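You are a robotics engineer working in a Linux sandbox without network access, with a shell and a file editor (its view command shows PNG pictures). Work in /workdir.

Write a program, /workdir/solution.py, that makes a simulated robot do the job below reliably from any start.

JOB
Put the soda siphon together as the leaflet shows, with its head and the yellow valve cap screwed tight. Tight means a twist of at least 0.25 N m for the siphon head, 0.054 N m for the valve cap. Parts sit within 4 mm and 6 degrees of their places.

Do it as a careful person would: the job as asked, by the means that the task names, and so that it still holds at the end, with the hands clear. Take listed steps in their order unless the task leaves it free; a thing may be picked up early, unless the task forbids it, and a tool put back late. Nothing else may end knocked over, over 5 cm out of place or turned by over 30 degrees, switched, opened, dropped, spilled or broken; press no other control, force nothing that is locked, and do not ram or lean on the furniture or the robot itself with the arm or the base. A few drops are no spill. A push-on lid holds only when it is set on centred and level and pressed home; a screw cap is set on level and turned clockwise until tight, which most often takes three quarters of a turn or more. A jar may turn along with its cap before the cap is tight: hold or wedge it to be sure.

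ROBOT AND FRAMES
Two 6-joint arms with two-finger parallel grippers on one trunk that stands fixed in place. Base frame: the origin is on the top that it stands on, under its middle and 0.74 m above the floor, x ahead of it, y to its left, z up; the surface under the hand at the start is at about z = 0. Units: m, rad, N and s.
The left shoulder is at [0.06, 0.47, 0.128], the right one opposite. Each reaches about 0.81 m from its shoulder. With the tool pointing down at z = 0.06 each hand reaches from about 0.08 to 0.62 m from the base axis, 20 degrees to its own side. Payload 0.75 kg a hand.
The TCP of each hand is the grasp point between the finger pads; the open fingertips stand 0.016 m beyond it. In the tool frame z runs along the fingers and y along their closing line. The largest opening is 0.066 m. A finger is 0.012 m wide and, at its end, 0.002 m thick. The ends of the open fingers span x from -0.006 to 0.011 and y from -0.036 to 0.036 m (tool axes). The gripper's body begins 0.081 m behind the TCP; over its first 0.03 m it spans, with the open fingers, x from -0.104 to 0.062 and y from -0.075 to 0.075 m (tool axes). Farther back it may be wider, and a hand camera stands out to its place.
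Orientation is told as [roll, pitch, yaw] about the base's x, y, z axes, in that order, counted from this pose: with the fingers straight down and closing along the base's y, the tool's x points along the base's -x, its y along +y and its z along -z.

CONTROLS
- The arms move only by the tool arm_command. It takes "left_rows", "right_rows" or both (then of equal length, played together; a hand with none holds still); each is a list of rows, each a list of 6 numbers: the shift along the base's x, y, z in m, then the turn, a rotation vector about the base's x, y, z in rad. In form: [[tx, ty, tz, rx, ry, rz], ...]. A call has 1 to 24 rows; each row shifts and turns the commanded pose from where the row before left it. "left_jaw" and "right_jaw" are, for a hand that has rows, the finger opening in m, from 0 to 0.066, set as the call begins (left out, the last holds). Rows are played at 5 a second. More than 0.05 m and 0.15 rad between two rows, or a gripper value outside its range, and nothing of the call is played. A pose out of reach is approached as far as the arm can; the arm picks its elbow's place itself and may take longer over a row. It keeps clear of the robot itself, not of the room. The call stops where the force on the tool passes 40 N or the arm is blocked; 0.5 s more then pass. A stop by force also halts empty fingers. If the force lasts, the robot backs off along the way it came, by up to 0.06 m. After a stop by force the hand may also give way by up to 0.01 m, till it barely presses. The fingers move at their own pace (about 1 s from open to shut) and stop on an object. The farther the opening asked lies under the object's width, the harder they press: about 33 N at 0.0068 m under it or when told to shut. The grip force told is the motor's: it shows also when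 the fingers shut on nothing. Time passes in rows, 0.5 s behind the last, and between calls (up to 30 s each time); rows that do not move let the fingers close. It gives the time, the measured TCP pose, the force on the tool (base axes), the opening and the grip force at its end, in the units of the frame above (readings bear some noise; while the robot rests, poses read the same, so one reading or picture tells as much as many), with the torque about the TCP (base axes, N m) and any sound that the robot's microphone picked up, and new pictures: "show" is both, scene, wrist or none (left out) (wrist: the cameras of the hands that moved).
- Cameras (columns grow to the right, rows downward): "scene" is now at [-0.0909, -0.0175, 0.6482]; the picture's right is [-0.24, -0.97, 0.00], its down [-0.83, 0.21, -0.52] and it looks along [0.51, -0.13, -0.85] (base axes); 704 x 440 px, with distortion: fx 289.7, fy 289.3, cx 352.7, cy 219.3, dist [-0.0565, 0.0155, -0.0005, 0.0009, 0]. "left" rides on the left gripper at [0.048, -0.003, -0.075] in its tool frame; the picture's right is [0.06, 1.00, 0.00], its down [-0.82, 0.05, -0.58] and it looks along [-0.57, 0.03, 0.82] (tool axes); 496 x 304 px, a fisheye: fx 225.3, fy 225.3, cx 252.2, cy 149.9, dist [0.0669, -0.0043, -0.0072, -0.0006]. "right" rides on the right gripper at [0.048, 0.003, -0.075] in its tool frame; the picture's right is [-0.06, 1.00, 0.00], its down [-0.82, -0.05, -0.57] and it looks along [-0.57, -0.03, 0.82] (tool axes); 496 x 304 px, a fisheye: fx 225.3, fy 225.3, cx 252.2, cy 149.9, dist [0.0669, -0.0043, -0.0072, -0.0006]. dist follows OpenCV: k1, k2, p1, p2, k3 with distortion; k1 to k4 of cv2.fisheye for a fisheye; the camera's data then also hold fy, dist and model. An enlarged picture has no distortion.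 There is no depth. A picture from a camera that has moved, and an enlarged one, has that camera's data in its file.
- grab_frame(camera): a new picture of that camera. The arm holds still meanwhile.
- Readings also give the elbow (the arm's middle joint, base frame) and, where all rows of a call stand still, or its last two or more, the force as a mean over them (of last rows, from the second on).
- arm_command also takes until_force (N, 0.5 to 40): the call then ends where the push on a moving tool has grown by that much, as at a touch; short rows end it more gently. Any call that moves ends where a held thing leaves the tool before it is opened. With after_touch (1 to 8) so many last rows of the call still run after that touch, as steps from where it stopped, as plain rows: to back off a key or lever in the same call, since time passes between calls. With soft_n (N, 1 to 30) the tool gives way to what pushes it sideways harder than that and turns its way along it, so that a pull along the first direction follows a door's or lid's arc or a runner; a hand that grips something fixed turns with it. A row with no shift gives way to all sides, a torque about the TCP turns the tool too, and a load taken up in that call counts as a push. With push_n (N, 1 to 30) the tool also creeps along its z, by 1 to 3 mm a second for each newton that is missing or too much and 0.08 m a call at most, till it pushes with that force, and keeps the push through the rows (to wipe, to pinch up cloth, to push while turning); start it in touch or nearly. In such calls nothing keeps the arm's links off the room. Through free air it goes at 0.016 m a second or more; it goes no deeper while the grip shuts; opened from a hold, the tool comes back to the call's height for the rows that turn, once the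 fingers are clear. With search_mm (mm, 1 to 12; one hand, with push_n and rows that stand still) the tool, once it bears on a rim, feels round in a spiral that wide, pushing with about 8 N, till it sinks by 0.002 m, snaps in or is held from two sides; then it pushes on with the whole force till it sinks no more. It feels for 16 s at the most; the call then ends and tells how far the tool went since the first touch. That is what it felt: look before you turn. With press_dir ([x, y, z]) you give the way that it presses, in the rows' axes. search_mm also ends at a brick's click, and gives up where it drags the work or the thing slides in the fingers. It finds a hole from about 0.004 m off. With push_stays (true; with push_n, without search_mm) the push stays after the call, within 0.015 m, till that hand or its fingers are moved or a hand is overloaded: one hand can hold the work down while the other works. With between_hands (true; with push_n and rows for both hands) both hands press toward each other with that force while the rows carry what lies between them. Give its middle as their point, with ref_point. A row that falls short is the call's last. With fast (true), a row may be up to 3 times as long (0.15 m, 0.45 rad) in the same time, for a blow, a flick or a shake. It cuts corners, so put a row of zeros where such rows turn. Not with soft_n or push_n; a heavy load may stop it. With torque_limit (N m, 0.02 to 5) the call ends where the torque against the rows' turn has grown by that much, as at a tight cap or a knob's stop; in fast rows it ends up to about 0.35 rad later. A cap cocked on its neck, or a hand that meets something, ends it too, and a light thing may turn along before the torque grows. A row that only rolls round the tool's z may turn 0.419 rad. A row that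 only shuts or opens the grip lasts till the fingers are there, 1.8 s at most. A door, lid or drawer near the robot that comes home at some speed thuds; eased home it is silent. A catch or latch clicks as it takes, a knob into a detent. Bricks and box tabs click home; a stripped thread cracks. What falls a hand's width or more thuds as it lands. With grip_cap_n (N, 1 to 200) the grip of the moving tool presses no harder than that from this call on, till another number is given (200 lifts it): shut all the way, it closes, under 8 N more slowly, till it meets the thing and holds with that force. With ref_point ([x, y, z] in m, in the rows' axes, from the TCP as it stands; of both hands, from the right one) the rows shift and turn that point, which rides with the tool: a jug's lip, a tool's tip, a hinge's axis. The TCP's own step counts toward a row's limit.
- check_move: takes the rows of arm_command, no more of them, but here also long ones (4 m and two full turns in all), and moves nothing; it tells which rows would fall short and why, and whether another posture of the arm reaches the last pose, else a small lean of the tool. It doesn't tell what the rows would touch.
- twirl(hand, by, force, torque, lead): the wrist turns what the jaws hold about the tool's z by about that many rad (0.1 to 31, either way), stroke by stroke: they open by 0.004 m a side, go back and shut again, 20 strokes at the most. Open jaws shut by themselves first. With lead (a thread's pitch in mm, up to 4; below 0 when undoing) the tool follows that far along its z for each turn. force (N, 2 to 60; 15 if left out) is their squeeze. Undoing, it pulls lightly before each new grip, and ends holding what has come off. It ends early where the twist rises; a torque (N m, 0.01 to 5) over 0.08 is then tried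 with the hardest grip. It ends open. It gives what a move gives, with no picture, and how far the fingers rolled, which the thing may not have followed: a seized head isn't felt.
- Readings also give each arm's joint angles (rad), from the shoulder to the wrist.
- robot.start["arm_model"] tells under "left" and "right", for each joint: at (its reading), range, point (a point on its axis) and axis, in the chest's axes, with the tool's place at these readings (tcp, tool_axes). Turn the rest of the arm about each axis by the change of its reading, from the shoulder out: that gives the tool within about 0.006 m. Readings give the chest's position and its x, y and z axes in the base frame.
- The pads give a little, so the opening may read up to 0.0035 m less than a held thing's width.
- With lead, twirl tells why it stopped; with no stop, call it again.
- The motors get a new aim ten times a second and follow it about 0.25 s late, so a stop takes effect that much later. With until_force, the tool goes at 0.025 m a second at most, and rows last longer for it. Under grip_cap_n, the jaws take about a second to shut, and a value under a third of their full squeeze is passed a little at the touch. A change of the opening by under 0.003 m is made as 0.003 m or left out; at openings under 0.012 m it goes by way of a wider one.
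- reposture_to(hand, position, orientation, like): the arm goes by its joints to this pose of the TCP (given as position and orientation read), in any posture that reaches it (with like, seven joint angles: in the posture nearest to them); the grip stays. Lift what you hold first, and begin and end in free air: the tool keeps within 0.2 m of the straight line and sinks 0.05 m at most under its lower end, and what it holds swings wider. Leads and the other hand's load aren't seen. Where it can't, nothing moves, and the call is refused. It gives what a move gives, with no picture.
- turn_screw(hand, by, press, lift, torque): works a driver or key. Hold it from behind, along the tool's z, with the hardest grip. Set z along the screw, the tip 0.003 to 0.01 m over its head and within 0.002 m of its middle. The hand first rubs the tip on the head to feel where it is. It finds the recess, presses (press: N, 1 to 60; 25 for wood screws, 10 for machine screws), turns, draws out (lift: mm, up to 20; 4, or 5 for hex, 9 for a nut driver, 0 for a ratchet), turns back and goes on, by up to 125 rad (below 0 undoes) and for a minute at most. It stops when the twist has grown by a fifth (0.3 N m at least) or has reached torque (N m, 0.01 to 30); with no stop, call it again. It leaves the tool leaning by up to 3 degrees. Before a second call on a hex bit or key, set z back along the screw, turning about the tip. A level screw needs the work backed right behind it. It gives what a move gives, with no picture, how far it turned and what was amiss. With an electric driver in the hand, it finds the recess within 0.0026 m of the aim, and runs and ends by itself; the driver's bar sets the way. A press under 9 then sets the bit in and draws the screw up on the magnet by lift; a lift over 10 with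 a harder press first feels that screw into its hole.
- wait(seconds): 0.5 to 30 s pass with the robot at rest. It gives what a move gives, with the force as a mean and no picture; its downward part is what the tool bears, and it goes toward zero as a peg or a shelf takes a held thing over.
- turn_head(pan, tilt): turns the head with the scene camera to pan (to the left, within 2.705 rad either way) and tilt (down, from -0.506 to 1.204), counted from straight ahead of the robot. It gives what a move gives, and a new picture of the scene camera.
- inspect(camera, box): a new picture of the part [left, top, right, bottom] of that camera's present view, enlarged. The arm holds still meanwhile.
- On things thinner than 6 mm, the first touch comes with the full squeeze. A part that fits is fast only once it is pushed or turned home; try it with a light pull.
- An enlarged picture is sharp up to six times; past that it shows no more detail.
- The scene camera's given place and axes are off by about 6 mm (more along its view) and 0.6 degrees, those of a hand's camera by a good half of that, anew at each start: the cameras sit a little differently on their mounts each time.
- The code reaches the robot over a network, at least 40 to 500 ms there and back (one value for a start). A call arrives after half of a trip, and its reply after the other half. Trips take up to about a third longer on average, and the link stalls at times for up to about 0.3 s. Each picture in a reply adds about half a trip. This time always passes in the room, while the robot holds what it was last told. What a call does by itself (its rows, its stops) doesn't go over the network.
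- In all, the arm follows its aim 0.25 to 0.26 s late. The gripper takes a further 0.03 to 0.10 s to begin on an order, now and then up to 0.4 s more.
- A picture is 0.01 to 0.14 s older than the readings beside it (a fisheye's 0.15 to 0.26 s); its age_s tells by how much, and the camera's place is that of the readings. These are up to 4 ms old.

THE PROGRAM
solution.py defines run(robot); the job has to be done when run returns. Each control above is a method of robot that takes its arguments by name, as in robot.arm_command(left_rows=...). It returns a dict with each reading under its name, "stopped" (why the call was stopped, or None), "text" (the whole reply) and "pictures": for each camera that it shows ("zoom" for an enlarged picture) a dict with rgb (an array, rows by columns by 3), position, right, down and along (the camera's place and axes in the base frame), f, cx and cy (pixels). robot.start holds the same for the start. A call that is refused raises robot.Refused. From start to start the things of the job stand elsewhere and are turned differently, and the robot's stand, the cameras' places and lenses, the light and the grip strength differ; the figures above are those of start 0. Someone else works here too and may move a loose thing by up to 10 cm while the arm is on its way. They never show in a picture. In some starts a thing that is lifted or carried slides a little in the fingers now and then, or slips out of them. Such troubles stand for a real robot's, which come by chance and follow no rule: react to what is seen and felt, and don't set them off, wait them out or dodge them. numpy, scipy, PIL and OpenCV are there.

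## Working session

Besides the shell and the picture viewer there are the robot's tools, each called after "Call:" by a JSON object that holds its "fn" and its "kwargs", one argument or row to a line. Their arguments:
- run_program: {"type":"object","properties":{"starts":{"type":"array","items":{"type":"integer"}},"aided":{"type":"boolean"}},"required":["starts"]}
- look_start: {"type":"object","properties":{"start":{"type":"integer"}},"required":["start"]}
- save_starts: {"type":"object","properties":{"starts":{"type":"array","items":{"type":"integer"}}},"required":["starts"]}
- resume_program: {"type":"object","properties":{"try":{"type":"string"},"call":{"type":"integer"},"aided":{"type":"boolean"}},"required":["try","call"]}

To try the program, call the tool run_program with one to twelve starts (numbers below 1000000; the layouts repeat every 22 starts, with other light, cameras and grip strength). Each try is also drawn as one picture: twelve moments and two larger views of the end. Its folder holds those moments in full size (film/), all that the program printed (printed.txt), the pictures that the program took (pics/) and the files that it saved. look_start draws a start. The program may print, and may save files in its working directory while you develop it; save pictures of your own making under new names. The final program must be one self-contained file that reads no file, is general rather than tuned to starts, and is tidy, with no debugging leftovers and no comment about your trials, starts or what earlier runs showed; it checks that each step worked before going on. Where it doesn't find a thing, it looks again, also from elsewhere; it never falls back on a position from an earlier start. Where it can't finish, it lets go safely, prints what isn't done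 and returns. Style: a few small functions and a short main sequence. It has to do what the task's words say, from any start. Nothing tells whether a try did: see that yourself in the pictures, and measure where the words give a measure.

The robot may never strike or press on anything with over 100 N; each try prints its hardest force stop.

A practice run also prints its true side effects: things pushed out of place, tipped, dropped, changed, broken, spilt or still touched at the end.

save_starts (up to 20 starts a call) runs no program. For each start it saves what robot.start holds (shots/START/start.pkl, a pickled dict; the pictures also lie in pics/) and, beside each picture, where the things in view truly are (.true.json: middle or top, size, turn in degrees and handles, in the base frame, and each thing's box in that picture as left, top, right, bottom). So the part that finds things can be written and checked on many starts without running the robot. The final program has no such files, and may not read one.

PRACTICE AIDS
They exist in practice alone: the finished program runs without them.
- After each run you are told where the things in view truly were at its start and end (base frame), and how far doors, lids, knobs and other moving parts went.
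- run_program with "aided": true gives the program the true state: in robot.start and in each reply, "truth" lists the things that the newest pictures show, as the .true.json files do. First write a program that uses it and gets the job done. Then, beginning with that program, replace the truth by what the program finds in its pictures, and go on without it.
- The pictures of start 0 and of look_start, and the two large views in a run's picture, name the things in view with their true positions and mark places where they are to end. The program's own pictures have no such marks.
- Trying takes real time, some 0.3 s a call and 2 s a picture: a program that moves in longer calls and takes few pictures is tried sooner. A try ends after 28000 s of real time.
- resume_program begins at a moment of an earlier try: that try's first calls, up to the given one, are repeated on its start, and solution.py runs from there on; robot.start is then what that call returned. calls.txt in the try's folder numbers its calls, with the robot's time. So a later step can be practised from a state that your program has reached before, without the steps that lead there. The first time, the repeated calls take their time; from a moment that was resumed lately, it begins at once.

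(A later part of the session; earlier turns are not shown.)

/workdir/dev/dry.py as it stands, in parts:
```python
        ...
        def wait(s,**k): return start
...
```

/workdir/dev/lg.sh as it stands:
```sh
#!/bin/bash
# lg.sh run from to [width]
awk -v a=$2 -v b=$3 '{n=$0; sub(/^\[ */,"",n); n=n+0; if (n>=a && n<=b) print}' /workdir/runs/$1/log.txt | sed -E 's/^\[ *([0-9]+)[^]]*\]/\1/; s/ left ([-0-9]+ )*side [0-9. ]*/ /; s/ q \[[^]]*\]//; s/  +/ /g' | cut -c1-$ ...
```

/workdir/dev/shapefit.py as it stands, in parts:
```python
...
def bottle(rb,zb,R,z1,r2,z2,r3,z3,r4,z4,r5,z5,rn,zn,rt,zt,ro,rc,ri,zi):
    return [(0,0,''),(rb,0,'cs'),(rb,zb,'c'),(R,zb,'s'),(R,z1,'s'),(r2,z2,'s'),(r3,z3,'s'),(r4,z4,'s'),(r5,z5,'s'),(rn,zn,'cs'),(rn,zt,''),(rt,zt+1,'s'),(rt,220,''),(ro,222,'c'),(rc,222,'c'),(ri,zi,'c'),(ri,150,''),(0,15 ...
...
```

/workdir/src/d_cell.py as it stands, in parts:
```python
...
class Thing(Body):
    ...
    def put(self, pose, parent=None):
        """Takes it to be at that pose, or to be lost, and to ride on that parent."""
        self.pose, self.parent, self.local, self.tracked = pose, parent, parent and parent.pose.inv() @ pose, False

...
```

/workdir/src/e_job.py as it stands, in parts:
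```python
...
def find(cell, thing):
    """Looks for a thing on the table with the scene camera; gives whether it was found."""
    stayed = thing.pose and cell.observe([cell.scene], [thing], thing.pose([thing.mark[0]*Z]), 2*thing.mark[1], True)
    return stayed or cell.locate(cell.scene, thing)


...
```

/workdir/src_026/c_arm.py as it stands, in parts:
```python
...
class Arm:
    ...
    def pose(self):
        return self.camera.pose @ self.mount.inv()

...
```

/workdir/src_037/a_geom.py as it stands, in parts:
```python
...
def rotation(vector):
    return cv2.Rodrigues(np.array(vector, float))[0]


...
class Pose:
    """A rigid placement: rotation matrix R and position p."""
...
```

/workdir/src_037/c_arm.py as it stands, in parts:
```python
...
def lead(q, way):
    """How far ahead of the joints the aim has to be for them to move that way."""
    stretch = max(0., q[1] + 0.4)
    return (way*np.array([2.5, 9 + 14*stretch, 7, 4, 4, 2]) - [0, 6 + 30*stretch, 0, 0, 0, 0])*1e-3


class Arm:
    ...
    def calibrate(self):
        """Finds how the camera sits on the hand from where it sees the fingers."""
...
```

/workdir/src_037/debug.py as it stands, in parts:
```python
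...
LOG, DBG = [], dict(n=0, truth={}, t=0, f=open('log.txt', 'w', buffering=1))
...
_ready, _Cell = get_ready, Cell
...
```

Call:
{"fn": "run_program", "kwargs": {
  "starts": [800,801,802,803,804,805,806,807,808,809,810,811]
}}

```text
start 800: the program ran to its end; ended at 1346 s after 765 calls; force stops 0; side effects: none; picture: runs/037_start800/film.png
truly, at the start (base frame, m): siphon bottle middle [0.122, -0.07, 0.111], turned -63.0 degrees; neck sleeve middle [0.183, 0.194, 0.034], turned -113.0 degrees; sealing ring middle [0.156, 0.13, 0.035], turned -113.0 degrees; riser tube middle [0.128, 0.066, 0.108], turned -113.0 degrees; siphon head middle [0.031, -0.217, 0.036], turned -61.0 degrees; valve cap middle [-0.013, -0.309, 0.009], turned -82.0 degrees; leaflet middle [0.322, -0.354, 0.133], turned -85.0 degrees
truly, at the end (base frame, m): siphon bottle middle [0.122, -0.07, 0.111], turned -75.0 degrees; siphon head middle [0.121, -0.071, 0.241], turned -45.0 degrees; valve cap middle [0.122, -0.07, 0.275], turned 3.0 degrees; leaflet middle [0.322, -0.354, 0.133], turned -85.0 degrees; drying block middle [0.155, 0.13, 0.017], turned -113.0 degrees

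start 801: the program ran to its end; ended at 1349 s after 786 calls; force stops 0; side effects: none; picture: runs/037_start801/film.png
truly, at the start (base frame, m): siphon bottle middle [0.165, -0.108, 0.111], turned -108.0 degrees; neck sleeve middle [0.248, 0.162, 0.034], turned -102.0 degrees; sealing ring middle [0.233, 0.093, 0.035], turned -102.0 degrees; riser tube middle [0.218, 0.025, 0.108], turned -102.0 degrees; siphon head middle [0.138, -0.254, 0.036], turned -87.0 degrees; valve cap middle [0.073, -0.32, 0.009], turned -97.0 degrees; leaflet middle [0.389, -0.307, 0.133], turned -91.0 degrees
truly, at the end (base frame, m): siphon bottle middle [0.163, -0.103, 0.111], turned -122.0 degrees; neck sleeve middle [0.163, -0.104, 0.2], turned -33.0 degrees; sealing ring middle [0.162, -0.104, 0.228], turned -42.0 degrees; riser tube middle [0.163, -0.104, 0.147], turned -76.0 degrees; siphon head middle [0.162, -0.104, 0.241], turned -66.0 degrees; valve cap middle [0.163, -0.103, 0.275], turned 152.0 degrees; leaflet middle [0.389, -0.307, 0.133], turned -91.0 degrees; drying block middle [0.233, 0.093, 0.017], turned -102.0 degrees
Setback: the valve cap is not where it was seen.

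start 802: the program ran to its end; ended at 1629 s after 828 calls; force stops 0; side effects: none; picture: runs/037_start802/film.png
truly, at the start (base frame, m): siphon bottle middle [0.137, -0.098, 0.111], turned -84.0 degrees; neck sleeve middle [0.142, 0.174, 0.034], turned -82.0 degrees; sealing ring middle [0.152, 0.104, 0.035], turned -82.0 degrees; riser tube middle [0.162, 0.035, 0.108], turned -82.0 degrees; siphon head middle [0.021, -0.239, 0.036], turned -62.0 degrees; valve cap middle [0.199, -0.371, 0.009], turned -101.0 degrees; leaflet middle [0.36, -0.336, 0.133], turned -79.0 degrees
truly, at the end (base frame, m): siphon bottle middle [0.139, -0.091, 0.111], turned -96.0 degrees; siphon head middle [0.137, -0.092, 0.241], turned -46.0 degrees; valve cap middle [0.139, -0.091, 0.275], turned -107.0 degrees; leaflet middle [0.36, -0.336, 0.133], turned -79.0 degrees; drying block middle [0.152, 0.104, 0.017], turned -82.0 degrees
Setback: the siphon head is not where it was seen.
Setback: the hand does not get to the valve cap.

start 803: the program ran to its end; ended at 1205 s after 744 calls; force stops 0; side effects: none; picture: runs/037_start803/film.png
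truly, at the start (base frame, m): siphon bottle middle [0.194, -0.068, 0.111], turned -94.0 degrees; neck sleeve middle [0.075, 0.234, 0.034], turned -88.0 degrees; sealing ring middle [0.077, 0.164, 0.035], turned -88.0 degrees; riser tube middle [0.079, 0.095, 0.108], turned -88.0 degrees; siphon head middle [0.132, -0.255, 0.036], turned -63.0 degrees; valve cap middle [0.015, -0.207, 0.009], turned -67.0 degrees; leaflet middle [0.394, -0.335, 0.133], turned -92.0 degrees
truly, at the end (base frame, m): siphon bottle middle [0.193, -0.063, 0.111], turned -96.0 degrees; neck sleeve middle [0.194, -0.062, 0.2], turned -150.0 degrees; sealing ring middle [0.194, -0.062, 0.228], turned -24.0 degrees; riser tube middle [0.193, -0.063, 0.147], turned -2.0 degrees; siphon head middle [0.195, -0.062, 0.241], turned 117.0 degrees; valve cap middle [0.193, -0.063, 0.275], turned -93.0 degrees; leaflet middle [0.394, -0.335, 0.133], turned -92.0 degrees; drying block middle [0.077, 0.165, 0.017], turned -88.0 degrees
Setback: the siphon head is not where it was seen.

start 804: the program ran to its end; ended at 1342 s after 758 calls; force stops 0; side effects: none; picture: runs/037_start804/film.png
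truly, at the start (base frame, m): siphon bottle middle [0.15, -0.047, 0.111], turned -71.0 degrees; neck sleeve middle [0.087, 0.264, 0.034], turned -60.0 degrees; sealing ring middle [0.122, 0.204, 0.035], turned -60.0 degrees; riser tube middle [0.157, 0.143, 0.108], turned -60.0 degrees; siphon head middle [0.08, -0.24, 0.036], turned -61.0 degrees; valve cap middle [-0.03, -0.291, 0.009], turned -69.0 degrees; leaflet middle [0.381, -0.34, 0.133], turned -96.0 degrees; drying block middle [0.122, 0.204, 0.017], turned -60.0 degrees
truly, at the end (base frame, m): siphon bottle middle [0.146, -0.046, 0.111], turned -76.0 degrees; neck sleeve middle [0.147, -0.047, 0.2], turned -134.0 degrees; sealing ring middle [0.147, -0.047, 0.228], turned -18.0 degrees; riser tube middle [0.147, -0.047, 0.147], turned 25.0 degrees; siphon head middle [0.145, -0.047, 0.241], turned -37.0 degrees; valve cap middle [0.146, -0.046, 0.275], turned 39.0 degrees; leaflet middle [0.381, -0.34, 0.133], turned -96.0 degrees; drying block middle [0.122, 0.204, 0.017], turned -60.0 degrees
Setback: the valve cap is not where it was seen.

start 805: the program ran to its end; ended at 1294 s after 820 calls; force stops 0; side effects: none; picture: runs/037_start805/film.png
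truly, at the start (base frame, m): siphon bottle middle [0.204, -0.001, 0.111], turned -122.0 degrees; neck sleeve middle [0.159, 0.25, 0.034], turned -127.0 degrees; sealing ring middle [0.116, 0.195, 0.035], turned -127.0 degrees; riser tube middle [0.074, 0.139, 0.108], turned -127.0 degrees; siphon head middle [0.185, -0.209, 0.036], turned -50.0 degrees; valve cap middle [0.119, -0.331, 0.009], turned -61.0 degrees; drying block middle [0.116, 0.195, 0.017], turned -127.0 degrees; leaflet middle [0.394, -0.349, 0.133], turned -80.0 degrees
truly, at the end (base frame, m): siphon bottle middle [0.164, -0.06, 0.111], turned -126.0 degrees; neck sleeve middle [0.163, -0.061, 0.2], turned -31.0 degrees; sealing ring middle [0.163, -0.061, 0.228], turned -36.0 degrees; riser tube middle [0.164, -0.061, 0.147], turned -111.0 degrees; siphon head middle [0.163, -0.061, 0.241], turned -55.0 degrees; valve cap middle [0.164, -0.06, 0.275], turned -19.0 degrees; leaflet middle [0.394, -0.349, 0.133], turned -80.0 degrees; drying block middle [0.116, 0.195, 0.017], turned -127.0 degrees
Setback: the valve cap is not where it was seen.

start 806: the program ran to its end; ended at 1338 s after 876 calls; force stops 1, the hardest at 44 N; side effects: none; picture: runs/037_start806/film.png
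truly, at the start (base frame, m): siphon bottle middle [0.118, -0.08, 0.111], turned -74.0 degrees; neck sleeve middle [0.213, 0.255, 0.034], turned -120.0 degrees; sealing ring middle [0.178, 0.195, 0.035], turned -120.0 degrees; riser tube middle [0.143, 0.134, 0.108], turned -120.0 degrees; siphon head middle [0.102, -0.209, 0.036], turned -97.0 degrees; valve cap middle [0.126, -0.345, 0.009], turned -55.0 degrees; leaflet middle [0.39, -0.359, 0.133], turned -73.0 degrees
truly, at the end (base frame, m): siphon bottle middle [0.126, -0.066, 0.111], turned -74.0 degrees; neck sleeve middle [0.126, -0.065, 0.2], turned -14.0 degrees; sealing ring middle [0.126, -0.065, 0.228], turned -21.0 degrees; riser tube middle [0.126, -0.065, 0.147], turned -55.0 degrees; siphon head middle [0.253, -0.437, 0.023], turned 147.0 degrees; valve cap middle [0.126, -0.345, 0.009], turned -55.0 degrees; leaflet middle [0.39, -0.359, 0.133], turned -72.0 degrees; drying block middle [0.178, 0.195, 0.017], turned -120.0 degrees
Setback: the right arm was stopped (stopped in row 24 (right hand): the held thing left the tool; the commanded pose is now the measured one).
Setback: the hand does not get to the siphon head.
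Setback: the hand does not get to the siphon head.
Setback: the hand does not get to the siphon head.
Setback: the hand does not get to the siphon head.
Setback: the hand does not get to the siphon head.
Setback: the hand does not get to the siphon head.
Setback: the right arm was stopped (stopped in row 1 (right hand): the force on the tool passed its limit at 44 N (the readings are from after the stop); the commanded pose is now the measured one).
Setback: the hand does not get to the siphon head.
Setback: no hand can get at the siphon head.
Setback: no hand can get at the siphon head.
Not fitted: siphon head, valve cap

start 807: the program ran to its end; ended at 1126 s after 721 calls; force stops 0; side effects: none; picture: runs/037_start807/film.png
truly, at the start (base frame, m): siphon bottle middle [0.151, -0.053, 0.111], turned -114.0 degrees; neck sleeve middle [0.088, 0.228, 0.034], turned -95.0 degrees; sealing ring middle [0.082, 0.158, 0.035], turned -95.0 degrees; riser tube middle [0.077, 0.088, 0.108], turned -95.0 degrees; siphon head middle [0.101, -0.192, 0.036], turned -53.0 degrees; valve cap middle [0.074, -0.293, 0.009], turned -82.0 degrees; leaflet middle [0.362, -0.427, 0.133], turned -72.0 degrees; drying block middle [0.082, 0.158, 0.017], turned -95.0 degrees
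truly, at the end (base frame, m): siphon bottle middle [0.152, -0.054, 0.111], turned -115.0 degrees; neck sleeve middle [0.152, -0.055, 0.2], turned -27.0 degrees; sealing ring middle [0.152, -0.055, 0.228], turned -143.0 degrees; riser tube middle [0.152, -0.055, 0.147], turned -136.0 degrees; siphon head middle [0.152, -0.056, 0.241], turned 5.0 degrees; valve cap middle [0.152, -0.054, 0.275], turned 34.0 degrees; leaflet middle [0.362, -0.427, 0.133], turned -72.0 degrees; drying block middle [0.082, 0.158, 0.017], turned -95.0 degrees

start 808: the program ran to its end; ended at 1314 s after 741 calls; force stops 0; side effects: none; picture: runs/037_start808/film.png
truly, at the start (base frame, m): siphon bottle middle [0.132, -0.056, 0.111], turned -75.0 degrees; neck sleeve middle [0.045, 0.24, 0.034], turned -74.0 degrees; sealing ring middle [0.064, 0.172, 0.035], turned -74.0 degrees; riser tube middle [0.083, 0.105, 0.108], turned -74.0 degrees; siphon head middle [0.101, -0.232, 0.036], turned -90.0 degrees; valve cap middle [0.167, -0.288, 0.009], turned -71.0 degrees; leaflet middle [0.369, -0.426, 0.133], turned -95.0 degrees
truly, at the end (base frame, m): siphon bottle middle [0.131, -0.055, 0.111], turned -82.0 degrees; siphon head middle [0.13, -0.057, 0.241], turned -38.0 degrees; valve cap middle [0.131, -0.055, 0.275], turned 16.0 degrees; leaflet middle [0.369, -0.426, 0.133], turned -95.0 degrees; drying block middle [0.064, 0.173, 0.017], turned -74.0 degrees
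Setback: the valve cap is not where it was seen.

start 809: the program ran to its end; ended at 1230 s after 777 calls; force stops 0; side effects: none; picture: runs/037_start809/film.png
truly, at the start (base frame, m): siphon bottle middle [0.175, -0.082, 0.111], turned -68.0 degrees; neck sleeve middle [0.18, 0.2, 0.034], turned -123.0 degrees; sealing ring middle [0.142, 0.141, 0.035], turned -123.0 degrees; riser tube middle [0.105, 0.082, 0.108], turned -123.0 degrees; siphon head middle [0.122, -0.254, 0.036], turned -51.0 degrees; valve cap middle [0.002, -0.32, 0.009], turned -56.0 degrees; leaflet middle [0.317, -0.394, 0.133], turned -87.0 degrees
truly, at the end (base frame, m): siphon bottle middle [0.176, -0.078, 0.111], turned -83.0 degrees; neck sleeve middle [0.176, -0.078, 0.2], turned -23.0 degrees; sealing ring middle [0.176, -0.077, 0.228], turned -22.0 degrees; riser tube middle [0.176, -0.077, 0.147], turned -52.0 degrees; siphon head middle [0.175, -0.079, 0.241], turned -45.0 degrees; valve cap middle [0.176, -0.078, 0.275], turned 41.0 degrees; leaflet middle [0.317, -0.394, 0.133], turned -87.0 degrees; drying block middle [0.142, 0.141, 0.017], turned -123.0 degrees
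Setback: the siphon head is not where it was seen.

start 810: the program ran to its end; ended at 1315 s after 831 calls; force stops 0; side effects: none; picture: runs/037_start810/film.png
truly, at the start (base frame, m): siphon bottle middle [0.172, -0.06, 0.111], turned -90.0 degrees; neck sleeve middle [0.241, 0.256, 0.034], turned -84.0 degrees; sealing ring middle [0.249, 0.186, 0.035], turned -84.0 degrees; riser tube middle [0.256, 0.116, 0.108], turned -84.0 degrees; siphon head middle [0.078, -0.185, 0.036], turned -80.0 degrees; valve cap middle [0.155, -0.383, 0.009], turned -83.0 degrees; leaflet middle [0.359, -0.438, 0.133], turned -104.0 degrees; drying block middle [0.249, 0.186, 0.017], turned -84.0 degrees
truly, at the end (base frame, m): siphon bottle middle [0.166, -0.063, 0.111], turned -101.0 degrees; neck sleeve middle [0.165, -0.063, 0.2], turned -24.0 degrees; sealing ring middle [0.165, -0.063, 0.228], turned -17.0 degrees; riser tube middle [0.165, -0.063, 0.147], turned -37.0 degrees; siphon head middle [0.164, -0.064, 0.241], turned -54.0 degrees; valve cap middle [0.166, -0.063, 0.275], turned 77.0 degrees; leaflet middle [0.359, -0.438, 0.133], turned -104.0 degrees; drying block middle [0.249, 0.186, 0.017], turned -84.0 degrees
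Setback: the valve cap has to be taken anew.

start 811: the program ran to its end; ended at 1413 s after 751 calls; force stops 0; side effects: none; picture: runs/037_start811/film.png
truly, at the start (base frame, m): siphon bottle middle [0.164, -0.066, 0.111], turned -103.0 degrees; neck sleeve middle [0.205, 0.242, 0.034], turned -75.0 degrees; sealing ring middle [0.224, 0.174, 0.035], turned -75.0 degrees; riser tube middle [0.242, 0.107, 0.108], turned -75.0 degrees; siphon head middle [0.194, -0.217, 0.036], turned -32.0 degrees; valve cap middle [0.105, -0.276, 0.009], turned -91.0 degrees; leaflet middle [0.4, -0.414, 0.133], turned -102.0 degrees; drying block middle [0.224, 0.174, 0.017], turned -75.0 degrees
truly, at the end (base frame, m): siphon bottle middle [0.166, -0.06, 0.111], turned -119.0 degrees; neck sleeve middle [0.166, -0.059, 0.2], turned -27.0 degrees; sealing ring middle [0.166, -0.059, 0.228], turned -155.0 degrees; riser tube middle [0.166, -0.059, 0.147], turned 0.0 degrees; siphon head middle [0.165, -0.061, 0.241], turned -16.0 degrees; valve cap middle [0.166, -0.06, 0.275], turned 28.0 degrees; leaflet middle [0.4, -0.414, 0.133], turned -102.0 degrees; drying block middle [0.224, 0.175, 0.017], turned -75.0 degrees
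```

View /workdir/runs/037_start806/film.png

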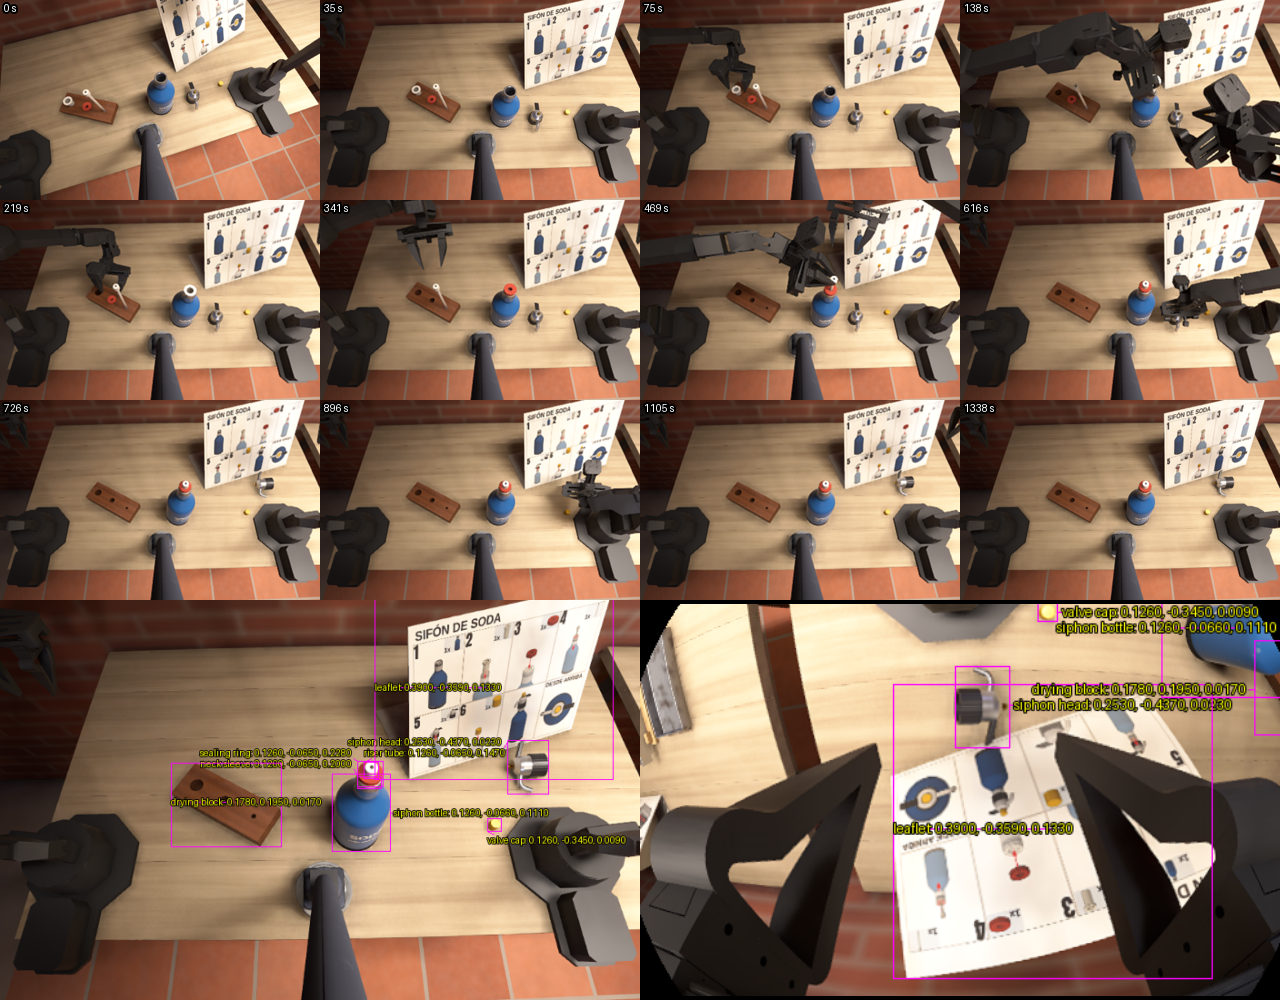

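```bash
cd /workdir; ls runs/037_start806 runs/037_start806/film; ls runs/037_start806/pics | wc -l; sed -n 400,470p runs/037_start806/calls.txt | cut -c1-200
```

```text
runs/037_start806:
calls.txt
film
film.png
pics
printed.txt
solution.py

runs/037_start806/film:
00_0s.png
01_35s.png
02_75s.png
03_138s.png
04_219s.png
05_341s.png
06_469s.png
07_616s.png
08_726s.png
09_896s.png
10_1105s.png
11_1338s.png
316
400 543.9 s arm_command
401 546.4 s arm_command
402 547.3 s arm_command
403 548.2 s arm_command
404 549.0 s arm_command
405 549.9 s arm_command
406 550.8 s arm_command
407 551.7 s arm_command
408 552.5 s arm_command
409 553.4 s arm_command
410 554.3 s arm_command
411 555.2 s arm_command
412 556.1 s arm_command
413 557.1 s arm_command
414 557.9 s arm_command
415 558.8 s arm_command
416 559.7 s arm_command
417 560.6 s arm_command
418 561.5 s arm_command
419 562.3 s arm_command
420 563.2 s arm_command
421 564.1 s arm_command
422 565.0 s arm_command
423 565.8 s arm_command
424 566.7 s arm_command
425 567.6 s arm_command
426 568.5 s arm_command
427 570.0 s arm_command
428 573.6 s arm_command
429 580.7 s arm_command
430 585.0 s arm_command
431 586.0 s arm_command
432 593.1 s arm_command
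433 597.4 s arm_command
434 598.6 s wait
435 598.7 s inspect
436 600.4 s arm_command
437 601.3 s arm_command
438 602.2 s arm_command
439 603.1 s arm_command
440 604.0 s arm_command
441 604.8 s arm_command
442 605.7 s arm_command
443 606.6 s arm_command
444 607.5 s arm_command
445 608.6 s wait
446 608.8 s inspect
447 611.0 s arm_command
448 611.9 s arm_command
449 612.8 s arm_command
450 613.7 s arm_command
451 614.5 s arm_command
452 615.4 s arm_command
453 616.3 s arm_command
454 617.2 s arm_command
455 618.0 s arm_command
456 618.9 s arm_command
457 619.8 s arm_command
458 620.7 s arm_command
459 621.8 s wait
460 622.0 s inspect
461 623.2 s arm_command
462 624.0 s arm_command
463 624.9 s arm_command
464 627.4 s arm_command
465 628.3 s arm_command
466 629.1 s arm_command
467 630.0 s arm_command
468 630.9 s arm_command
469 632.1 s wait
470 632.2 s inspect
```

```bash
cd /workdir && sed -n 470,560p runs/037_start806/calls.txt | awk '{printf "%s:%s:%s ", $1,$2,substr($4,1,4)}'; echo; cat runs/037_start806/printed.txt | head; ls runs/037_start806/pics | sed -n 150,215p | tr '\n' ' '; cat src/t2.py; cat dev/drydrop.py
```

```text
470:632.2:insp 471:640.6:arm_ 472:643.2:wait 473:650.3:arm_ 474:653.8:arm_ 475:654.9:wait 476:655.1:insp 477:655.7:grab 478:656.0:insp 479:658.6:insp 480:661.8:insp 481:666.6:insp 482:670.8:insp 483:674.1:insp 484:676.6:insp 485:679.8:insp 486:683.9:insp 487:687.1:insp 488:689.4:grab 489:689.7:insp 490:699.1:insp 491:710.3:insp 492:721.0:wait 493:721.2:insp 494:725.7:arm_ 495:732.8:arm_ 496:738.5:arm_ 497:741.5:arm_ 498:742.7:wait 499:742.9:insp 500:744.1:arm_ 501:745.0:arm_ 502:745.9:arm_ 503:746.7:arm_ 504:747.6:arm_ 505:748.5:arm_ 506:749.4:arm_ 507:750.2:arm_ 508:751.1:arm_ 509:752.0:arm_ 510:753.2:wait 511:753.3:insp 512:754.5:arm_ 513:755.3:arm_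 514:756.2:arm_ 515:757.1:arm_ 516:758.0:arm_ 517:760.6:wait 518:761.7:arm_ 519:764.8:arm_ 520:771.9:arm_ 521:777.3:arm_ 522:778.6:arm_ 523:779.8:wait 524:780.0:insp 525:781.6:wait 526:781.8:insp 527:783.3:wait 528:783.5:insp 529:786.3:arm_ 530:793.3:arm_ 531:797.6:arm_ 532:798.8:wait 533:798.9:insp 534:800.2:arm_ 535:801.1:arm_ 536:802.0:arm_ 537:802.9:arm_ 538:803.7:arm_ 539:804.6:arm_ 540:805.5:arm_ 541:806.4:arm_ 542:807.2:arm_ 543:808.3:arm_ 544:809.5:wait 545:809.7:insp 546:810.9:arm_ 547:811.7:arm_ 548:812.6:arm_ 549:813.5:arm_ 550:814.4:arm_ 551:815.2:arm_ 552:816.1:arm_ 553:817.0:arm_ 554:817.9:arm_ 555:818.8:arm_ 556:819.6:arm_ 557:820.5:arm_ 558:821.4:arm_ 559:822.3:arm_ 560:823.1:arm_ 
Setback: the right arm was stopped (stopped in row 24 (right hand): the held thing left the tool; the commanded pose is now the measured one).
Setback: the hand does not get to the siphon head.
Setback: the hand does not get to the siphon head.
Setback: the hand does not get to the siphon head.
Setback: the hand does not get to the siphon head.
Setback: the hand does not get to the siphon head.
Setback: the hand does not get to the siphon head.
Setback: the right arm was stopped (stopped in row 1 (right hand): the force on the tool passed its limit at 44 N (the readings are from after the stop); the commanded pose is now the measured one).
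Setback: the hand does not get to the siphon head.
Setback: no hand can get at the siphon head.
299_zoom.png 300_zoom.json 300_zoom.png 304_zoom.json 304_zoom.png 305_zoom.json 305_zoom.png 317_zoom.json 317_zoom.png 318_zoom.json 318_zoom.png 331_zoom.json 331_zoom.png 332_zoom.json 332_zoom.png 356_zoom.json 356_zoom.png 357_zoom.json 357_zoom.png 383_zoom.json 383_zoom.png 385_zoom.json 385_zoom.png 386_zoom.json 386_zoom.png 394_zoom.json 394_zoom.png 395_zoom.json 395_zoom.png 396_zoom.json 396_zoom.png 400_zoom.json 400_zoom.png 401_zoom.json 401_zoom.png 402_zoom.json 402_zoom.png 410_zoom.json 410_zoom.png 421_zoom.json 421_zoom.png 437_zoom.json 437_zoom.png 478_zoom.json 478_zoom.png 489_zoom.json 489_zoom.png 504_zoom.json 504_zoom.png 514_zoom.json 514_zoom.png 521_zoom.json 521_zoom.png 522_scene.json 522_scene.png 523_zoom.json 523_zoom.png 524_zoom.json 524_zoom.png 525_zoom.json 525_zoom.png 526_zoom.json 526_zoom.png 527_zoom.json 527_zoom.png 528_zoom.json 
def run(robot):
    cell = Cell(robot); f = open('probe.txt', 'w'); import re
    R, L = cell.right, cell.left
    def probe(arm, poses, tag):
        prev, rows = Pose(DOWN, arm.pose.p), []
        for p in poses: rows.append((p - prev).tolist()); prev = p
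        try: r = robot.check_move(**{arm.side + '_rows': rows})
        except Exception as e: print(tag, 'refused', e, file=f); return
        print(tag, '|', {k: v for k, v in r.items() if k not in ('pictures',) and not k.startswith(('left_', 'right_', 'chest'))}, file=f, flush=True)
    for az in ():
        d = np.array([np.cos(np.radians(az)), np.sin(np.radians(az)), 0])
        for z in (0.02, 0.06):
            for name, Rm in (('down', tool_axes(np.radians(az), 0)), ('in.7', tool_axes(np.radians(az), -0.7))):
                probe(R, [Pose(Rm, R.shoulder*[1, 1, 0] + 0.25*d + 0.2*Z)] + [Pose(Rm, R.shoulder*[1, 1, 0] + r*d + z*Z) for r in np.arange(0.2, 0.085, -0.005)], f'base az{az} z{z} {name}')
    for az in (0, 45, 90, 120):
        d = np.array([np.cos(np.radians(az)), np.sin(np.radians(az)), 0])
        for name, Rm in (('down', tool_axes(np.radians(az), 0)), ('in.5', tool_axes(np.radians(az), -0.5)), ('side', tool_axes(np.radians(az-90), 0))):
            probe(L, [Pose(Rm, 0.2*d + 0.2*Z)] + [Pose(Rm, r*d + 0.02*Z) for r in np.arange(0.15, 0.041, -0.005)], f'mast az{az} {name}')
    for pan, tilt in (): robot.turn_head(pan=pan, tilt=tilt)
"""Dry runs with a part dropped to a random place: python3 dev/drydrop.py part(1-5) seeds..."""
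import sys; sys.path.insert(0,'/workdir/dev')
import dry, numpy as np, time
from multiprocessing import Pool
np.set_printoptions(precision=2,suppress=True,linewidth=200)
dry.LIM=-.001
FIX={1000:(13,(.074,.056),np.arctan2(.47,.88)),1001:(4,(.072,-.32),np.pi/2)}
def job(a):
    n,seed=a; out=[]; rng=np.random.default_rng(seed*7+n); k=FIX[seed][0] if seed in FIX else int(rng.integers(22))
    def tweak(G,T,S):
        Pose,Cell,Z,norm,rot=G['Pose'],G['Cell'],G['Z'],G['norm'],G['Rotation']
        G['say']=lambda s: out.append(s.split()[1] if s[:3]!='bot' else s)
        G['STEPS']=slice(n-1,n); true={}
        def settle(t,R,xy):
            twins=[*t.twins(True),*t.twins(False)][::1]; twins=[w for w in twins if w.sunk==-1 and not (t.name=='riser tube' and abs(w.up[2])>.1)]
            f=(lambda w: abs(w.up[2]-R[2,2])) if t.shape.round else (lambda w: norm(w.up-R[2]))
            w=min(twins,key=f); up=w.up if not t.shape.round else np.r_[G['unit'](R[2,:2])*norm(w.up[:2]),w.up[2]]
            err=np.degrees(norm(G['arc'](R@up,Z))); R=G['rotation'](G['arc'](R@up,Z))@R
            true[t.name]=(Pose(R,[*xy,w.level]),up,w.level); return err
        _loc=Cell.locate
        def locate(s,cam,t):
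            if t.name not in true: return _loc(s,cam,t)
            t.pose,t.up,t.level=true[t.name]; t.sunk=-1.; return True
        Cell.locate=locate
        _travel=Cell.travel
        def travel(s,arm,goal):
            t=arm.load
            if t and t.name not in true:
                cl=s.clutter([t])
                while 1:
                    tilt,roll=t.falls[0 if t.name=='riser tube' or rng.random()<.5 else rng.integers(len(t.falls))]
                    if 2000<=seed<3000: tilt,roll=t.falls[6+seed%7]
                    spin=rng.uniform(0,6.28); xy=np.array([rng.normal(.2,.11),rng.normal(.1 if n<4 else -.15,.17)])
                    if seed in FIX: xy,spin=np.array(FIX[seed][1]),FIX[seed][2]; tilt,roll=t.falls[0]
                    R=rot.from_euler('ZYZ',[spin,*np.radians([tilt,roll])]).as_matrix(); xy=xy-R[:2,2]*np.mean(t.balls,0)[2]*1e-3
                    settle(t,R,xy)
                    if seed in FIX or xy[0]>-.06 and G['gaps'](G['placed'](true[t.name][0],t.balls),cl).min()>-.002: break
                out.append(f"DROP {tilt},{roll} at {xy} spin {np.degrees(spin):.0f} gap {G['gaps'](G['placed'](true[t.name][0],t.balls),cl).min()*1e3:.0f}")
                arm.width=0; raise G['Setback']('dropped')
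            _travel(s,arm,goal)
        Cell.travel=travel
        _let=G['let_go']
        def let_go(arm,t,d):
            if not t.pose:
                P=arm.pose@S['local']; e=settle(t,P.R,P.p[:2]); out.append(f"PUT {P.p} tilt {np.degrees(np.arccos(P.R[2,2])):.0f} off {e:.0f}")
            _let(arm,t,d)
        G['let_go']=let_go
        _put=G['put_down']
        def put_down(cell,arm): S['local']=arm.load.local; _put(cell,arm)
        G['put_down']=put_down
        G['shows_on_bottle']=lambda cell,t: t.name not in true or S.get('on')
        _set=G['set_on']
        def set_on(*a): _set(*a); S['on']=1
        G['set_on']=set_on
        _sv=G['survey']
        def survey(cell,part,below):
            if not cell.bottle.pose:
                _sv(cell,part,below)
                for t in cell.things[1:n]: t.pose=Pose(np.eye(3),cell.bottle.pose.p+t.seat*Z); t.sunk=-1.; t.level=t.seat; t.fitted=True; t.put(t.pose,cell.bottle)
            else: _sv(cell,part,below)
        G['survey']=survey
    try: s=dry.dry(k,tweak=tweak)
    except Exception:
        import traceback; s=traceback.format_exc()[-700:]
    s=s.replace("Setback: ","").replace("'dropped.', ","").replace(' has to be taken anew.','').replace("'the ","'")
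    return f'#{seed} '+', '.join(out[1:13])+'\n   '+s[:600]
if __name__=='__main__':
    with Pool(2) as p:
        for s in p.imap(job,[(int(n),int(a)) for n in sys.argv[1] for a in sys.argv[2:]]): print(s,flush=True)
```

```bash
cd /workdir && cat > src/t5.py <<'EOF'


FITTED = 3
def Cell(robot):
    robot.start = dict(robot.wait(seconds=.5), pictures={c: robot.grab_frame(camera=c)['pictures'][c] for c in ('left', 'right')})
    cell = DBG['cell'] = _Cell(robot)
    for a in cell.arms: a.aim = a.q + lead(a.q, 0); a.calibrate()
    find(cell, cell.bottle)
    for t in cell.things[1:1 + FITTED]:
        t.pose = Pose(np.eye(3), cell.bottle.pose.p + t.seat*Z); t.sunk = -1.; t.level = t.seat; t.fitted = t.handled = True; t.put(t.pose, cell.bottle)
    cell.things[1 + FITTED].handled = True
    cell.block = Pose(rotation(np.radians(BLOCK_AT[2])*Z), [*BLOCK_AT[:2], 0])
    return cell
def get_ready(cell): pass
BLOCK_AT = .178, .195, -120
EOF
cat > src/t1.py <<'EOF'


STATE, STEPS = None, slice(3, 5)
EOF
./build.sh src/e_job.py src/t1.py src/debug.py src/t5.py
```

```text
1734 solution.py
```

Call:
{"fn": "resume_program", "kwargs": {
  "try": "037_start806",
  "call": 474,
  "aided": true
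}}

```text
start 806: the program ran to its end; ended at 1358 s after 228 calls; force stops 0; side effects: none; picture: runs/038_start806/film.png
truly, at the start (base frame, m): siphon bottle middle [0.118, -0.08, 0.111], turned -74.0 degrees; neck sleeve middle [0.213, 0.255, 0.034], turned -120.0 degrees; sealing ring middle [0.178, 0.195, 0.035], turned -120.0 degrees; riser tube middle [0.143, 0.134, 0.108], turned -120.0 degrees; siphon head middle [0.102, -0.209, 0.036], turned -97.0 degrees; valve cap middle [0.126, -0.345, 0.009], turned -55.0 degrees; leaflet middle [0.39, -0.359, 0.133], turned -73.0 degrees
truly, at the end (base frame, m): siphon bottle middle [0.126, -0.066, 0.111], turned -74.0 degrees; neck sleeve middle [0.126, -0.065, 0.2], turned -14.0 degrees; sealing ring middle [0.126, -0.065, 0.228], turned -21.0 degrees; riser tube middle [0.126, -0.065, 0.147], turned -55.0 degrees; siphon head middle [0.247, -0.434, 0.023], turned 148.0 degrees; valve cap middle [0.126, -0.345, 0.009], turned -55.0 degrees; leaflet middle [0.39, -0.359, 0.133], turned -72.0 degrees; drying block middle [0.178, 0.195, 0.017], turned -120.0 degrees
solution.py:381: RuntimeWarning: divide by zero encountered in divide
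  reach = radius*self.lens['f']/norm(points - self.pose.p)[:, None]
Setback: the siphon head is not where it was seen.
Setback: the siphon head is not where it was seen.
Setback: the siphon head is not where it was seen.
Setback: the siphon head is not where it was seen.
Setback: the siphon head is not where it was seen.
Setback: the siphon head is not where it was seen.
Setback: the siphon head is not where it was seen.
Setback: the siphon head is not where it was seen.
Setback: the siphon head is not where it was seen.
Setback: the siphon head is not where it was seen.
Setback: no hand can get at the siphon head.
Setback: no hand can get at the siphon head.
Not fitted: siphon head, valve cap
```

```bash
cd /workdir; dev/lg.sh 038_start806 0 70 260
```

```text
5 left jaws 0.03 {} -> 0.03 0.1
7 left jaws 0.066 {} -> 0.0659 0.0
9 right jaws 0.03 {} -> 0.03 0.1
11 right jaws 0.066 {} -> 0.0659 0.1
23 locate s.bot 54/273 d1.5/15, s.bot 8/188 d8.1/15, s.bot 17/191 d5.2/15, s.bot 13/248 d10.4/15, s.bot 8/239 d1.6/15, s.bot 12/264 d9.1/15, s.bot 12/400 d5.4/15, s.bot 11/408 d4.2/15, s.bot 9/186 d2.7/15, s.bot 5/233 d4.0/15 (array([132., -70., 111.]), -90) (
23 ==== checkpoint siphon head call 23
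26 see AFRESH, s.rin 99/72 d8.3/28, s.bot 74/157 d3.8/8, s.tub 82/51 d2.6/7 | [ -2.8 1.2 146.6] tilt [-0.2 -0.2] true [ 0. 1. 147.] 0 y-55.0
41 locate s.hea 14/336 d4.6/15, s.hea 10/355 d2.6/15, s.hea 17/423 d4.0/15, s.hea 17/422 d4.0/15, s.hea 12/471 d3.9/15, s.hea 11/505 d1.5/15, s.hea 12/471 d1.4/15, s.hea 6/473 d1.1/15, s.hea 17/448 d3.6/15, s.hea 16/408 d5.0/15, s.hea 13/402 d5.8/15, s.hea 10/
43 locate s.cap 77/66 d9.4/15 (array([ 136., -348., 9.]), -90) (array([ 126., -345., 9.]), -55.0)
43 grip siphon head r112M10 up [ 0.33 -0.92 -0.21]
44 right jaws 0.066 {} -> 0.0659 0.0
47 right move by [ 5. -4. -218.] to [ 221. -456. 109.] err [-0.8 -0.6 1.5] [-0.2 -0.5 -0.4] w 0.0659
49 see r.hea 12/257 d15.3/28, r.hea 12/257 d15.3/28 | [ 128. -366.8 23.6] tilt [-101.4 5.1] true [ 121. -368. 23.] 102 y148.0 off[0. 0. 0. 0. 0. 0.]
51 see AFRESH, r.hea 20/258 d14.5/28, r.hea 20/258 d14.5/28 | [ 128. -366.9 23.1] tilt [-101.9 5. ] true [ 121. -368. 23.] 102 y148.0 off[0. 0. 0. 0. 0. 0.]
51 SETBACK the siphon head is not where it was seen
55 right move by [ 0. 6. 220.] to [ 220. -450. 330.] err [ 0.7 -0.2 -0.7] [-0.1 0.2 0.2] w 0.0659
57 see AFRESH, s.rin 93/70 d4.7/28, s.bot 75/154 d2.4/7, s.tub 86/47 d1.6/5 | [ -2. 1.2 146.5] tilt [-0.1 -0.3] true [ 0. 1. 147.] 0 y-55.0
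59 see AFRESH, s.hea 86/397 d1.7/28 | [ 127.9 -366.9 23.5] tilt [-101.5 5.1] true [ 121. -368. 23.] 102 y148.0
61 see AFRESH, s.cap 81/83 d14.6/28 | [ 5.1 -279.4 9. ] tilt [ 0. -0.2] true [ 0. -279. 9.] 0 y-55.0
61 grip siphon head r121M66 up [ 0.33 -0.92 -0.21]
62 right jaws 0.066 {} -> 0.0659 0.0
65 right move by [ -11. 65. -244.] to [ 210. -385. 85.] err [ 0.1 -1.5 0.3] [ 0.1 -0.1 -0.3] w 0.0659
67 see r.hea 8/320 d9.3/28, r.hea 8/320 d9.3/28 | [ 128.2 -367.3 23.7] tilt [-101.5 4.9] true [ 121. -368. 23.] 102 y148.0 off[0. 0. 0. 0. 0. 0.]
69 see AFRESH, r.hea 13/327 d9.7/28, r.hea 13/327 d9.7/28 | [ 128.1 -367.4 23.1] tilt [-101.9 4.9] true [ 121. -368. 23.] 102 y148.0 off[0. 0. 0. 0. 0. 0.]
69 SETBACK the siphon head is not where it was seen
```

```bash
cd /workdir && sed -i 's/a.aim = a.q + lead(a.q, 0); a.calibrate()/a.aim = a.q + lead(a.q, 0); a.place(); a.calibrate()/' src/t5.py && ./build.sh src/e_job.py src/t1.py src/debug.py src/t5.py
```

```text
1734 solution.py
```

Call:
{"fn": "resume_program", "kwargs": {
  "try": "037_start806",
  "call": 474,
  "aided": true
}}

```text
start 806: the program ran to its end; ended at 1610 s after 618 calls; force stops 0; side effects: none; picture: runs/039_start806/film.png
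truly, at the start (base frame, m): siphon bottle middle [0.118, -0.08, 0.111], turned -74.0 degrees; neck sleeve middle [0.213, 0.255, 0.034], turned -120.0 degrees; sealing ring middle [0.178, 0.195, 0.035], turned -120.0 degrees; riser tube middle [0.143, 0.134, 0.108], turned -120.0 degrees; siphon head middle [0.102, -0.209, 0.036], turned -97.0 degrees; valve cap middle [0.126, -0.345, 0.009], turned -55.0 degrees; leaflet middle [0.39, -0.359, 0.133], turned -73.0 degrees
truly, at the end (base frame, m): siphon bottle middle [0.126, -0.066, 0.111], turned -74.0 degrees; neck sleeve middle [0.126, -0.065, 0.2], turned -14.0 degrees; sealing ring middle [0.126, -0.065, 0.228], turned -21.0 degrees; riser tube middle [0.126, -0.065, 0.147], turned -55.0 degrees; siphon head middle [0.254, -0.438, 0.022], turned 148.0 degrees; valve cap middle [0.126, -0.345, 0.009], turned -55.0 degrees; leaflet middle [0.39, -0.359, 0.133], turned -72.0 degrees; drying block middle [0.178, 0.195, 0.017], turned -120.0 degrees
Setback: the hand does not get to the siphon head.
Setback: the hand does not get to the siphon head.
Setback: the hand does not get to the siphon head.
Setback: the hand does not get to the siphon head.
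Setback: the hand does not get to the siphon head.
Setback: the hand does not get to the siphon head.
Setback: the hand does not get to the siphon head.
Setback: the hand does not get to the siphon head.
Setback: the hand does not get to the siphon head.
Setback: the hand does not get to the siphon head.
Setback: the hand does not get to the siphon head.
Setback: no hand can get at the siphon head.
Setback: no hand can get at the siphon head.
Not fitted: siphon head, valve cap
```

```bash
cd /workdir; grep -vE "locate|jaws" runs/039_start806/log.txt | sed -E 's/^\[ *([0-9]+)[^]]*\]/\1/; s/  +/ /g' | cut -c1-250 | sed -n 3,48p
```

```text
43 grip siphon head r109M10 up [ 0.33 -0.92 -0.21]
47 right move by [ 4. -3. -219.] to [ 220. -455. 109.] err [-0.4 -0.9 1.2] [ 0. -0.6 -0.4] q [ 0.46 -1.02 2.76 -0.35 1.01 0.77] w 0.0659
49 see r.hea 73/273 d11.4/28 | [ 126.9 -366.6 23.5] tilt [-101.8 6. ] true [ 121. -368. 23.] 102 y148.0 off[-0.1 0.2 0. -0.3 -2. 0.2]
64 right glide by [ 10.5 -4.7 -46.1] err [-0.2 -0.5 -1. ] [-0.4 0.1 -0.2] left 39 30 22 12 3 0 -1 -1 -1 -1 -1 -1 -0 -1 -1 side 1.0 0.8 0.4 1.2 0.3 0.7 0.8 1.2 1.4 1.6 1.0 0.9 1.1 0.1 0.6 F [1.2, 2.2, -2.3] w 0.0659
66 see r.hea 82/264 d1.2/10 | [ 126.5 -366.3 23.6] tilt [-101.7 6.4] true [ 121. -368. 23.] 102 y148.0 off[-0.2 0.3 -0.2 0. -1.7 0.1]
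72 right glide by [ 11.2 -1.1 -26.3] err [-4.3 1.8 17.9] [ 0.7 -0.8 -0.3] left 28 25 20 19 18 18 side 3.1 1.0 1.3 3.8 4.3 3.3 F [-0.1, -2.3, -0.3] w 0.0659
72 SETBACK the hand does not get to the siphon head
75 right move by [-20. 3. 42.] to [ 223. -453. 100.] err [-0.7 0.4 0.9] [-0.1 -0.1 0. ] q [ 0.52 -1.02 2.8 -0.4 0.99 0.87] w 0.0659
78 right move by [ -2. 3. 229.] to [ 220. -450. 330.] err [ 0.8 -0.3 1.5] [0. 0.2 0.3] q [ 0.11 -0.52 1.71 0.01 2.09 0.11] w 0.0659
80 see AFRESH, s.rin 93/70 d5.5/28, s.bot 75/154 d2.6/7, s.tub 88/49 d1.7/5 | [ -1.9 1.1 146.5] tilt [-0.1 -0.3] true [ 0. 1. 147.] 0 y-55.0
82 see AFRESH, s.hea 80/408 d0.8/28 | [ 127. -366.8 23.4] tilt [-101.4 6.7] true [ 121. -368. 23.] 102 y147.0
84 see AFRESH, s.cap 83/79 d9.2/28 | [ 4.5 -278.6 9. ] tilt [-0.1 0. ] true [ 0. -279. 9.] 0 y-55.0
84 grip siphon head r110M22 up [ 0.33 -0.92 -0.21]
87 right move by [ -6. 18. -228.] to [ 215. -432. 104.] err [-0.9 -0.3 0.6] [ 0.5 -0.4 -0.4] q [ 0.98 -0.87 2.77 -0.62 1.22 1.11] w 0.0659
89 see r.hea 77/282 d0.9/23 | [ 127.1 -366.9 23.6] tilt [-101.5 7.4] true [ 121. -368. 23.] 102 y147.0 off[-0.2 0.1 -0. 0.2 -1.7 0. ]
98 right glide by [ 20.9 -7.1 -41.6] err [-0.6 0.2 -0.6] [ 0. 0. -0.2] left 39 30 21 12 3 1 1 -1 -0 side 1.4 1.4 0.7 1.2 0.5 0.5 0.3 0.4 0.8 F [1.5, -0.7, -1.1] w 0.0659
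100 see r.hea 80/316 d0.8/10 | [ 126.8 -366.8 23.7] tilt [-101.5 7.8] true [ 121. -368. 23.] 102 y147.0 off[-0.2 0.2 -0.2 0.3 -1.7 -0.1]
104 !! arm_command None ["right hand out of reach, approached as far as the arm can: row 1 (row 1: the arm would meet the robot's body; short by 0.004 m and 0.0 rad)"]
105 !! arm_command None ["right hand out of reach, approached as far as the arm can: row 1 (row 1: the arm would meet the robot's body; short by 0.004 m and 0.0 rad)"]
106 !! arm_command None ["right hand out of reach, approached as far as the arm can: row 1 (row 1: the arm would meet the robot's body; short by 0.004 m and 0.0 rad)"]
107 !! arm_command None ["right hand out of reach, approached as far as the arm can: row 1 (row 1: the arm would meet the robot's body; short by 0.003 m and 0.0 rad)"]
108 !! arm_command None ["right hand out of reach, approached as far as the arm can: row 1 (row 1: the arm would meet the robot's body; short by 0.004 m and 0.0 rad)"]
109 !! arm_command None ["right hand out of reach, approached as far as the arm can: row 1 (row 1: the arm would meet the robot's body; short by 0.004 m and 0.0 rad)"]
110 !! arm_command None ["right hand out of reach, approached as far as the arm can: row 1 (row 1: the arm would meet the robot's body; short by 0.003 m and 0.0 rad)"]
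111 !! arm_command None ["right hand out of reach, approached as far as the arm can: row 1 (row 1: the arm would meet the robot's body; short by 0.004 m and 0.0 rad)"]
112 !! arm_command None ["right hand out of reach, approached as far as the arm can: row 1 (row 1: the arm would meet the robot's body; short by 0.004 m and 0.0 rad)"]
113 !! arm_command None ["right hand out of reach, approached as far as the arm can: row 1 (row 1: the arm would meet the robot's body; short by 0.004 m and 0.0 rad)"]
114 !! arm_command None ["right hand out of reach, approached as far as the arm can: row 1 (row 1: the arm would meet the robot's body; short by 0.004 m and 0.0 rad)"]
115 !! arm_command None ["right hand out of reach, approached as far as the arm can: row 1 (row 1: the arm would meet the robot's body; short by 0.004 m and 0.0 rad)"]
116 !! arm_command None ["right hand out of reach, approached as far as the arm can: row 1 (row 1: the arm would meet the robot's body; short by 0.004 m and 0.0 rad)"]
117 !! arm_command None ["right hand out of reach, approached as far as the arm can: row 1 (row 1: the arm would meet the robot's body; short by 0.004 m and 0.0 rad)"]
118 !! arm_command None ["right hand out of reach, approached as far as the arm can: row 1 (row 1: the arm would meet the robot's body; short by 0.003 m and 0.0 rad)"]
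119 !! arm_command None ["right hand out of reach, approached as far as the arm can: row 1 (row 1: the arm would meet the robot's body; short by 0.005 m and 0.0 rad)"]
120 !! arm_command None ["right hand out of reach, approached as far as the arm can: row 1 (row 1: the arm would meet the robot's body; short by 0.004 m and 0.0 rad)"]
121 !! arm_command None ["right hand out of reach, approached as far as the arm can: row 1 (row 1: the arm would meet the robot's body; short by 0.004 m and 0.0 rad)"]
122 !! arm_command None ["right hand out of reach, approached as far as the arm can: row 1 (row 1: the arm would meet the robot's body; short by 0.005 m and 0.0 rad)"]
123 !! arm_command None ["right hand out of reach, approached as far as the arm can: row 1 (row 1: the arm would meet the robot's body; short by 0.004 m and 0.0 rad)"]
124 right glide by [ 12.3 -6.1 -25.7] err [-9.8 2.9 15.9] [-0.2 0.7 -0.2] left 26 22 21 20 20 20 20 20 20 20 19 19 19 19 19 19 19 19 19 19 19 19 19 19 side 0.4 0.4 0.3 0.6 0.9 1.1 1.3 1.4 1.6 1.7 1.9 1.9 2.0 2.0 2.0 2.0 2.2 2.1 2.1 2.1 2.1 2.2 2.3 2.
124 SETBACK the hand does not get to the siphon head
127 right move by [-20. 9. 41.] to [ 216. -433. 93.] err [-2.1 -0.7 -2.2] [-0.1 0.5 0.1] q [ 0.97 -0.82 2.79 -0.63 1.17 1.14] w 0.0659
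129 right move by [ 6. -16. 239.] to [ 220. -450. 330.] err [2.2 1.1 0.4] [-0.2 -0.1 -0.1] q [ 0.12 -0.52 1.71 0. 2.08 0.13] w 0.0659
131 see AFRESH, s.rin 94/70 d3.3/28, s.bot 79/149 d2.0/7, s.tub 87/48 d1.3/6 | [ -1.2 1. 146.5] tilt [-0. -0.3] true [ 0. 1. 147.] 0 y-55.0
133 see AFRESH, s.hea 84/397 d3.4/28 | [ 128.4 -368. 24.8] tilt [-99.5 4.7] true [ 123. -370. 22.] 99 y145.0
135 see AFRESH, s.cap 80/82 d13.7/28 | [ 4.5 -279.5 9. ] tilt [-0.1 -0. ] true [ 0. -279. 9.] 0 y-55.0
135 grip siphon head r112M66 up [ 0.33 -0.92 -0.21]
139 right move by [ -15. 66. -244.] to [ 207. -383. 87.] err [-0.8 -2.6 0.5] [-0.2 -0. -0.2] q [ 1.46 -0.47 2.75 -0.79 1.31 1.99] w 0.0659
```

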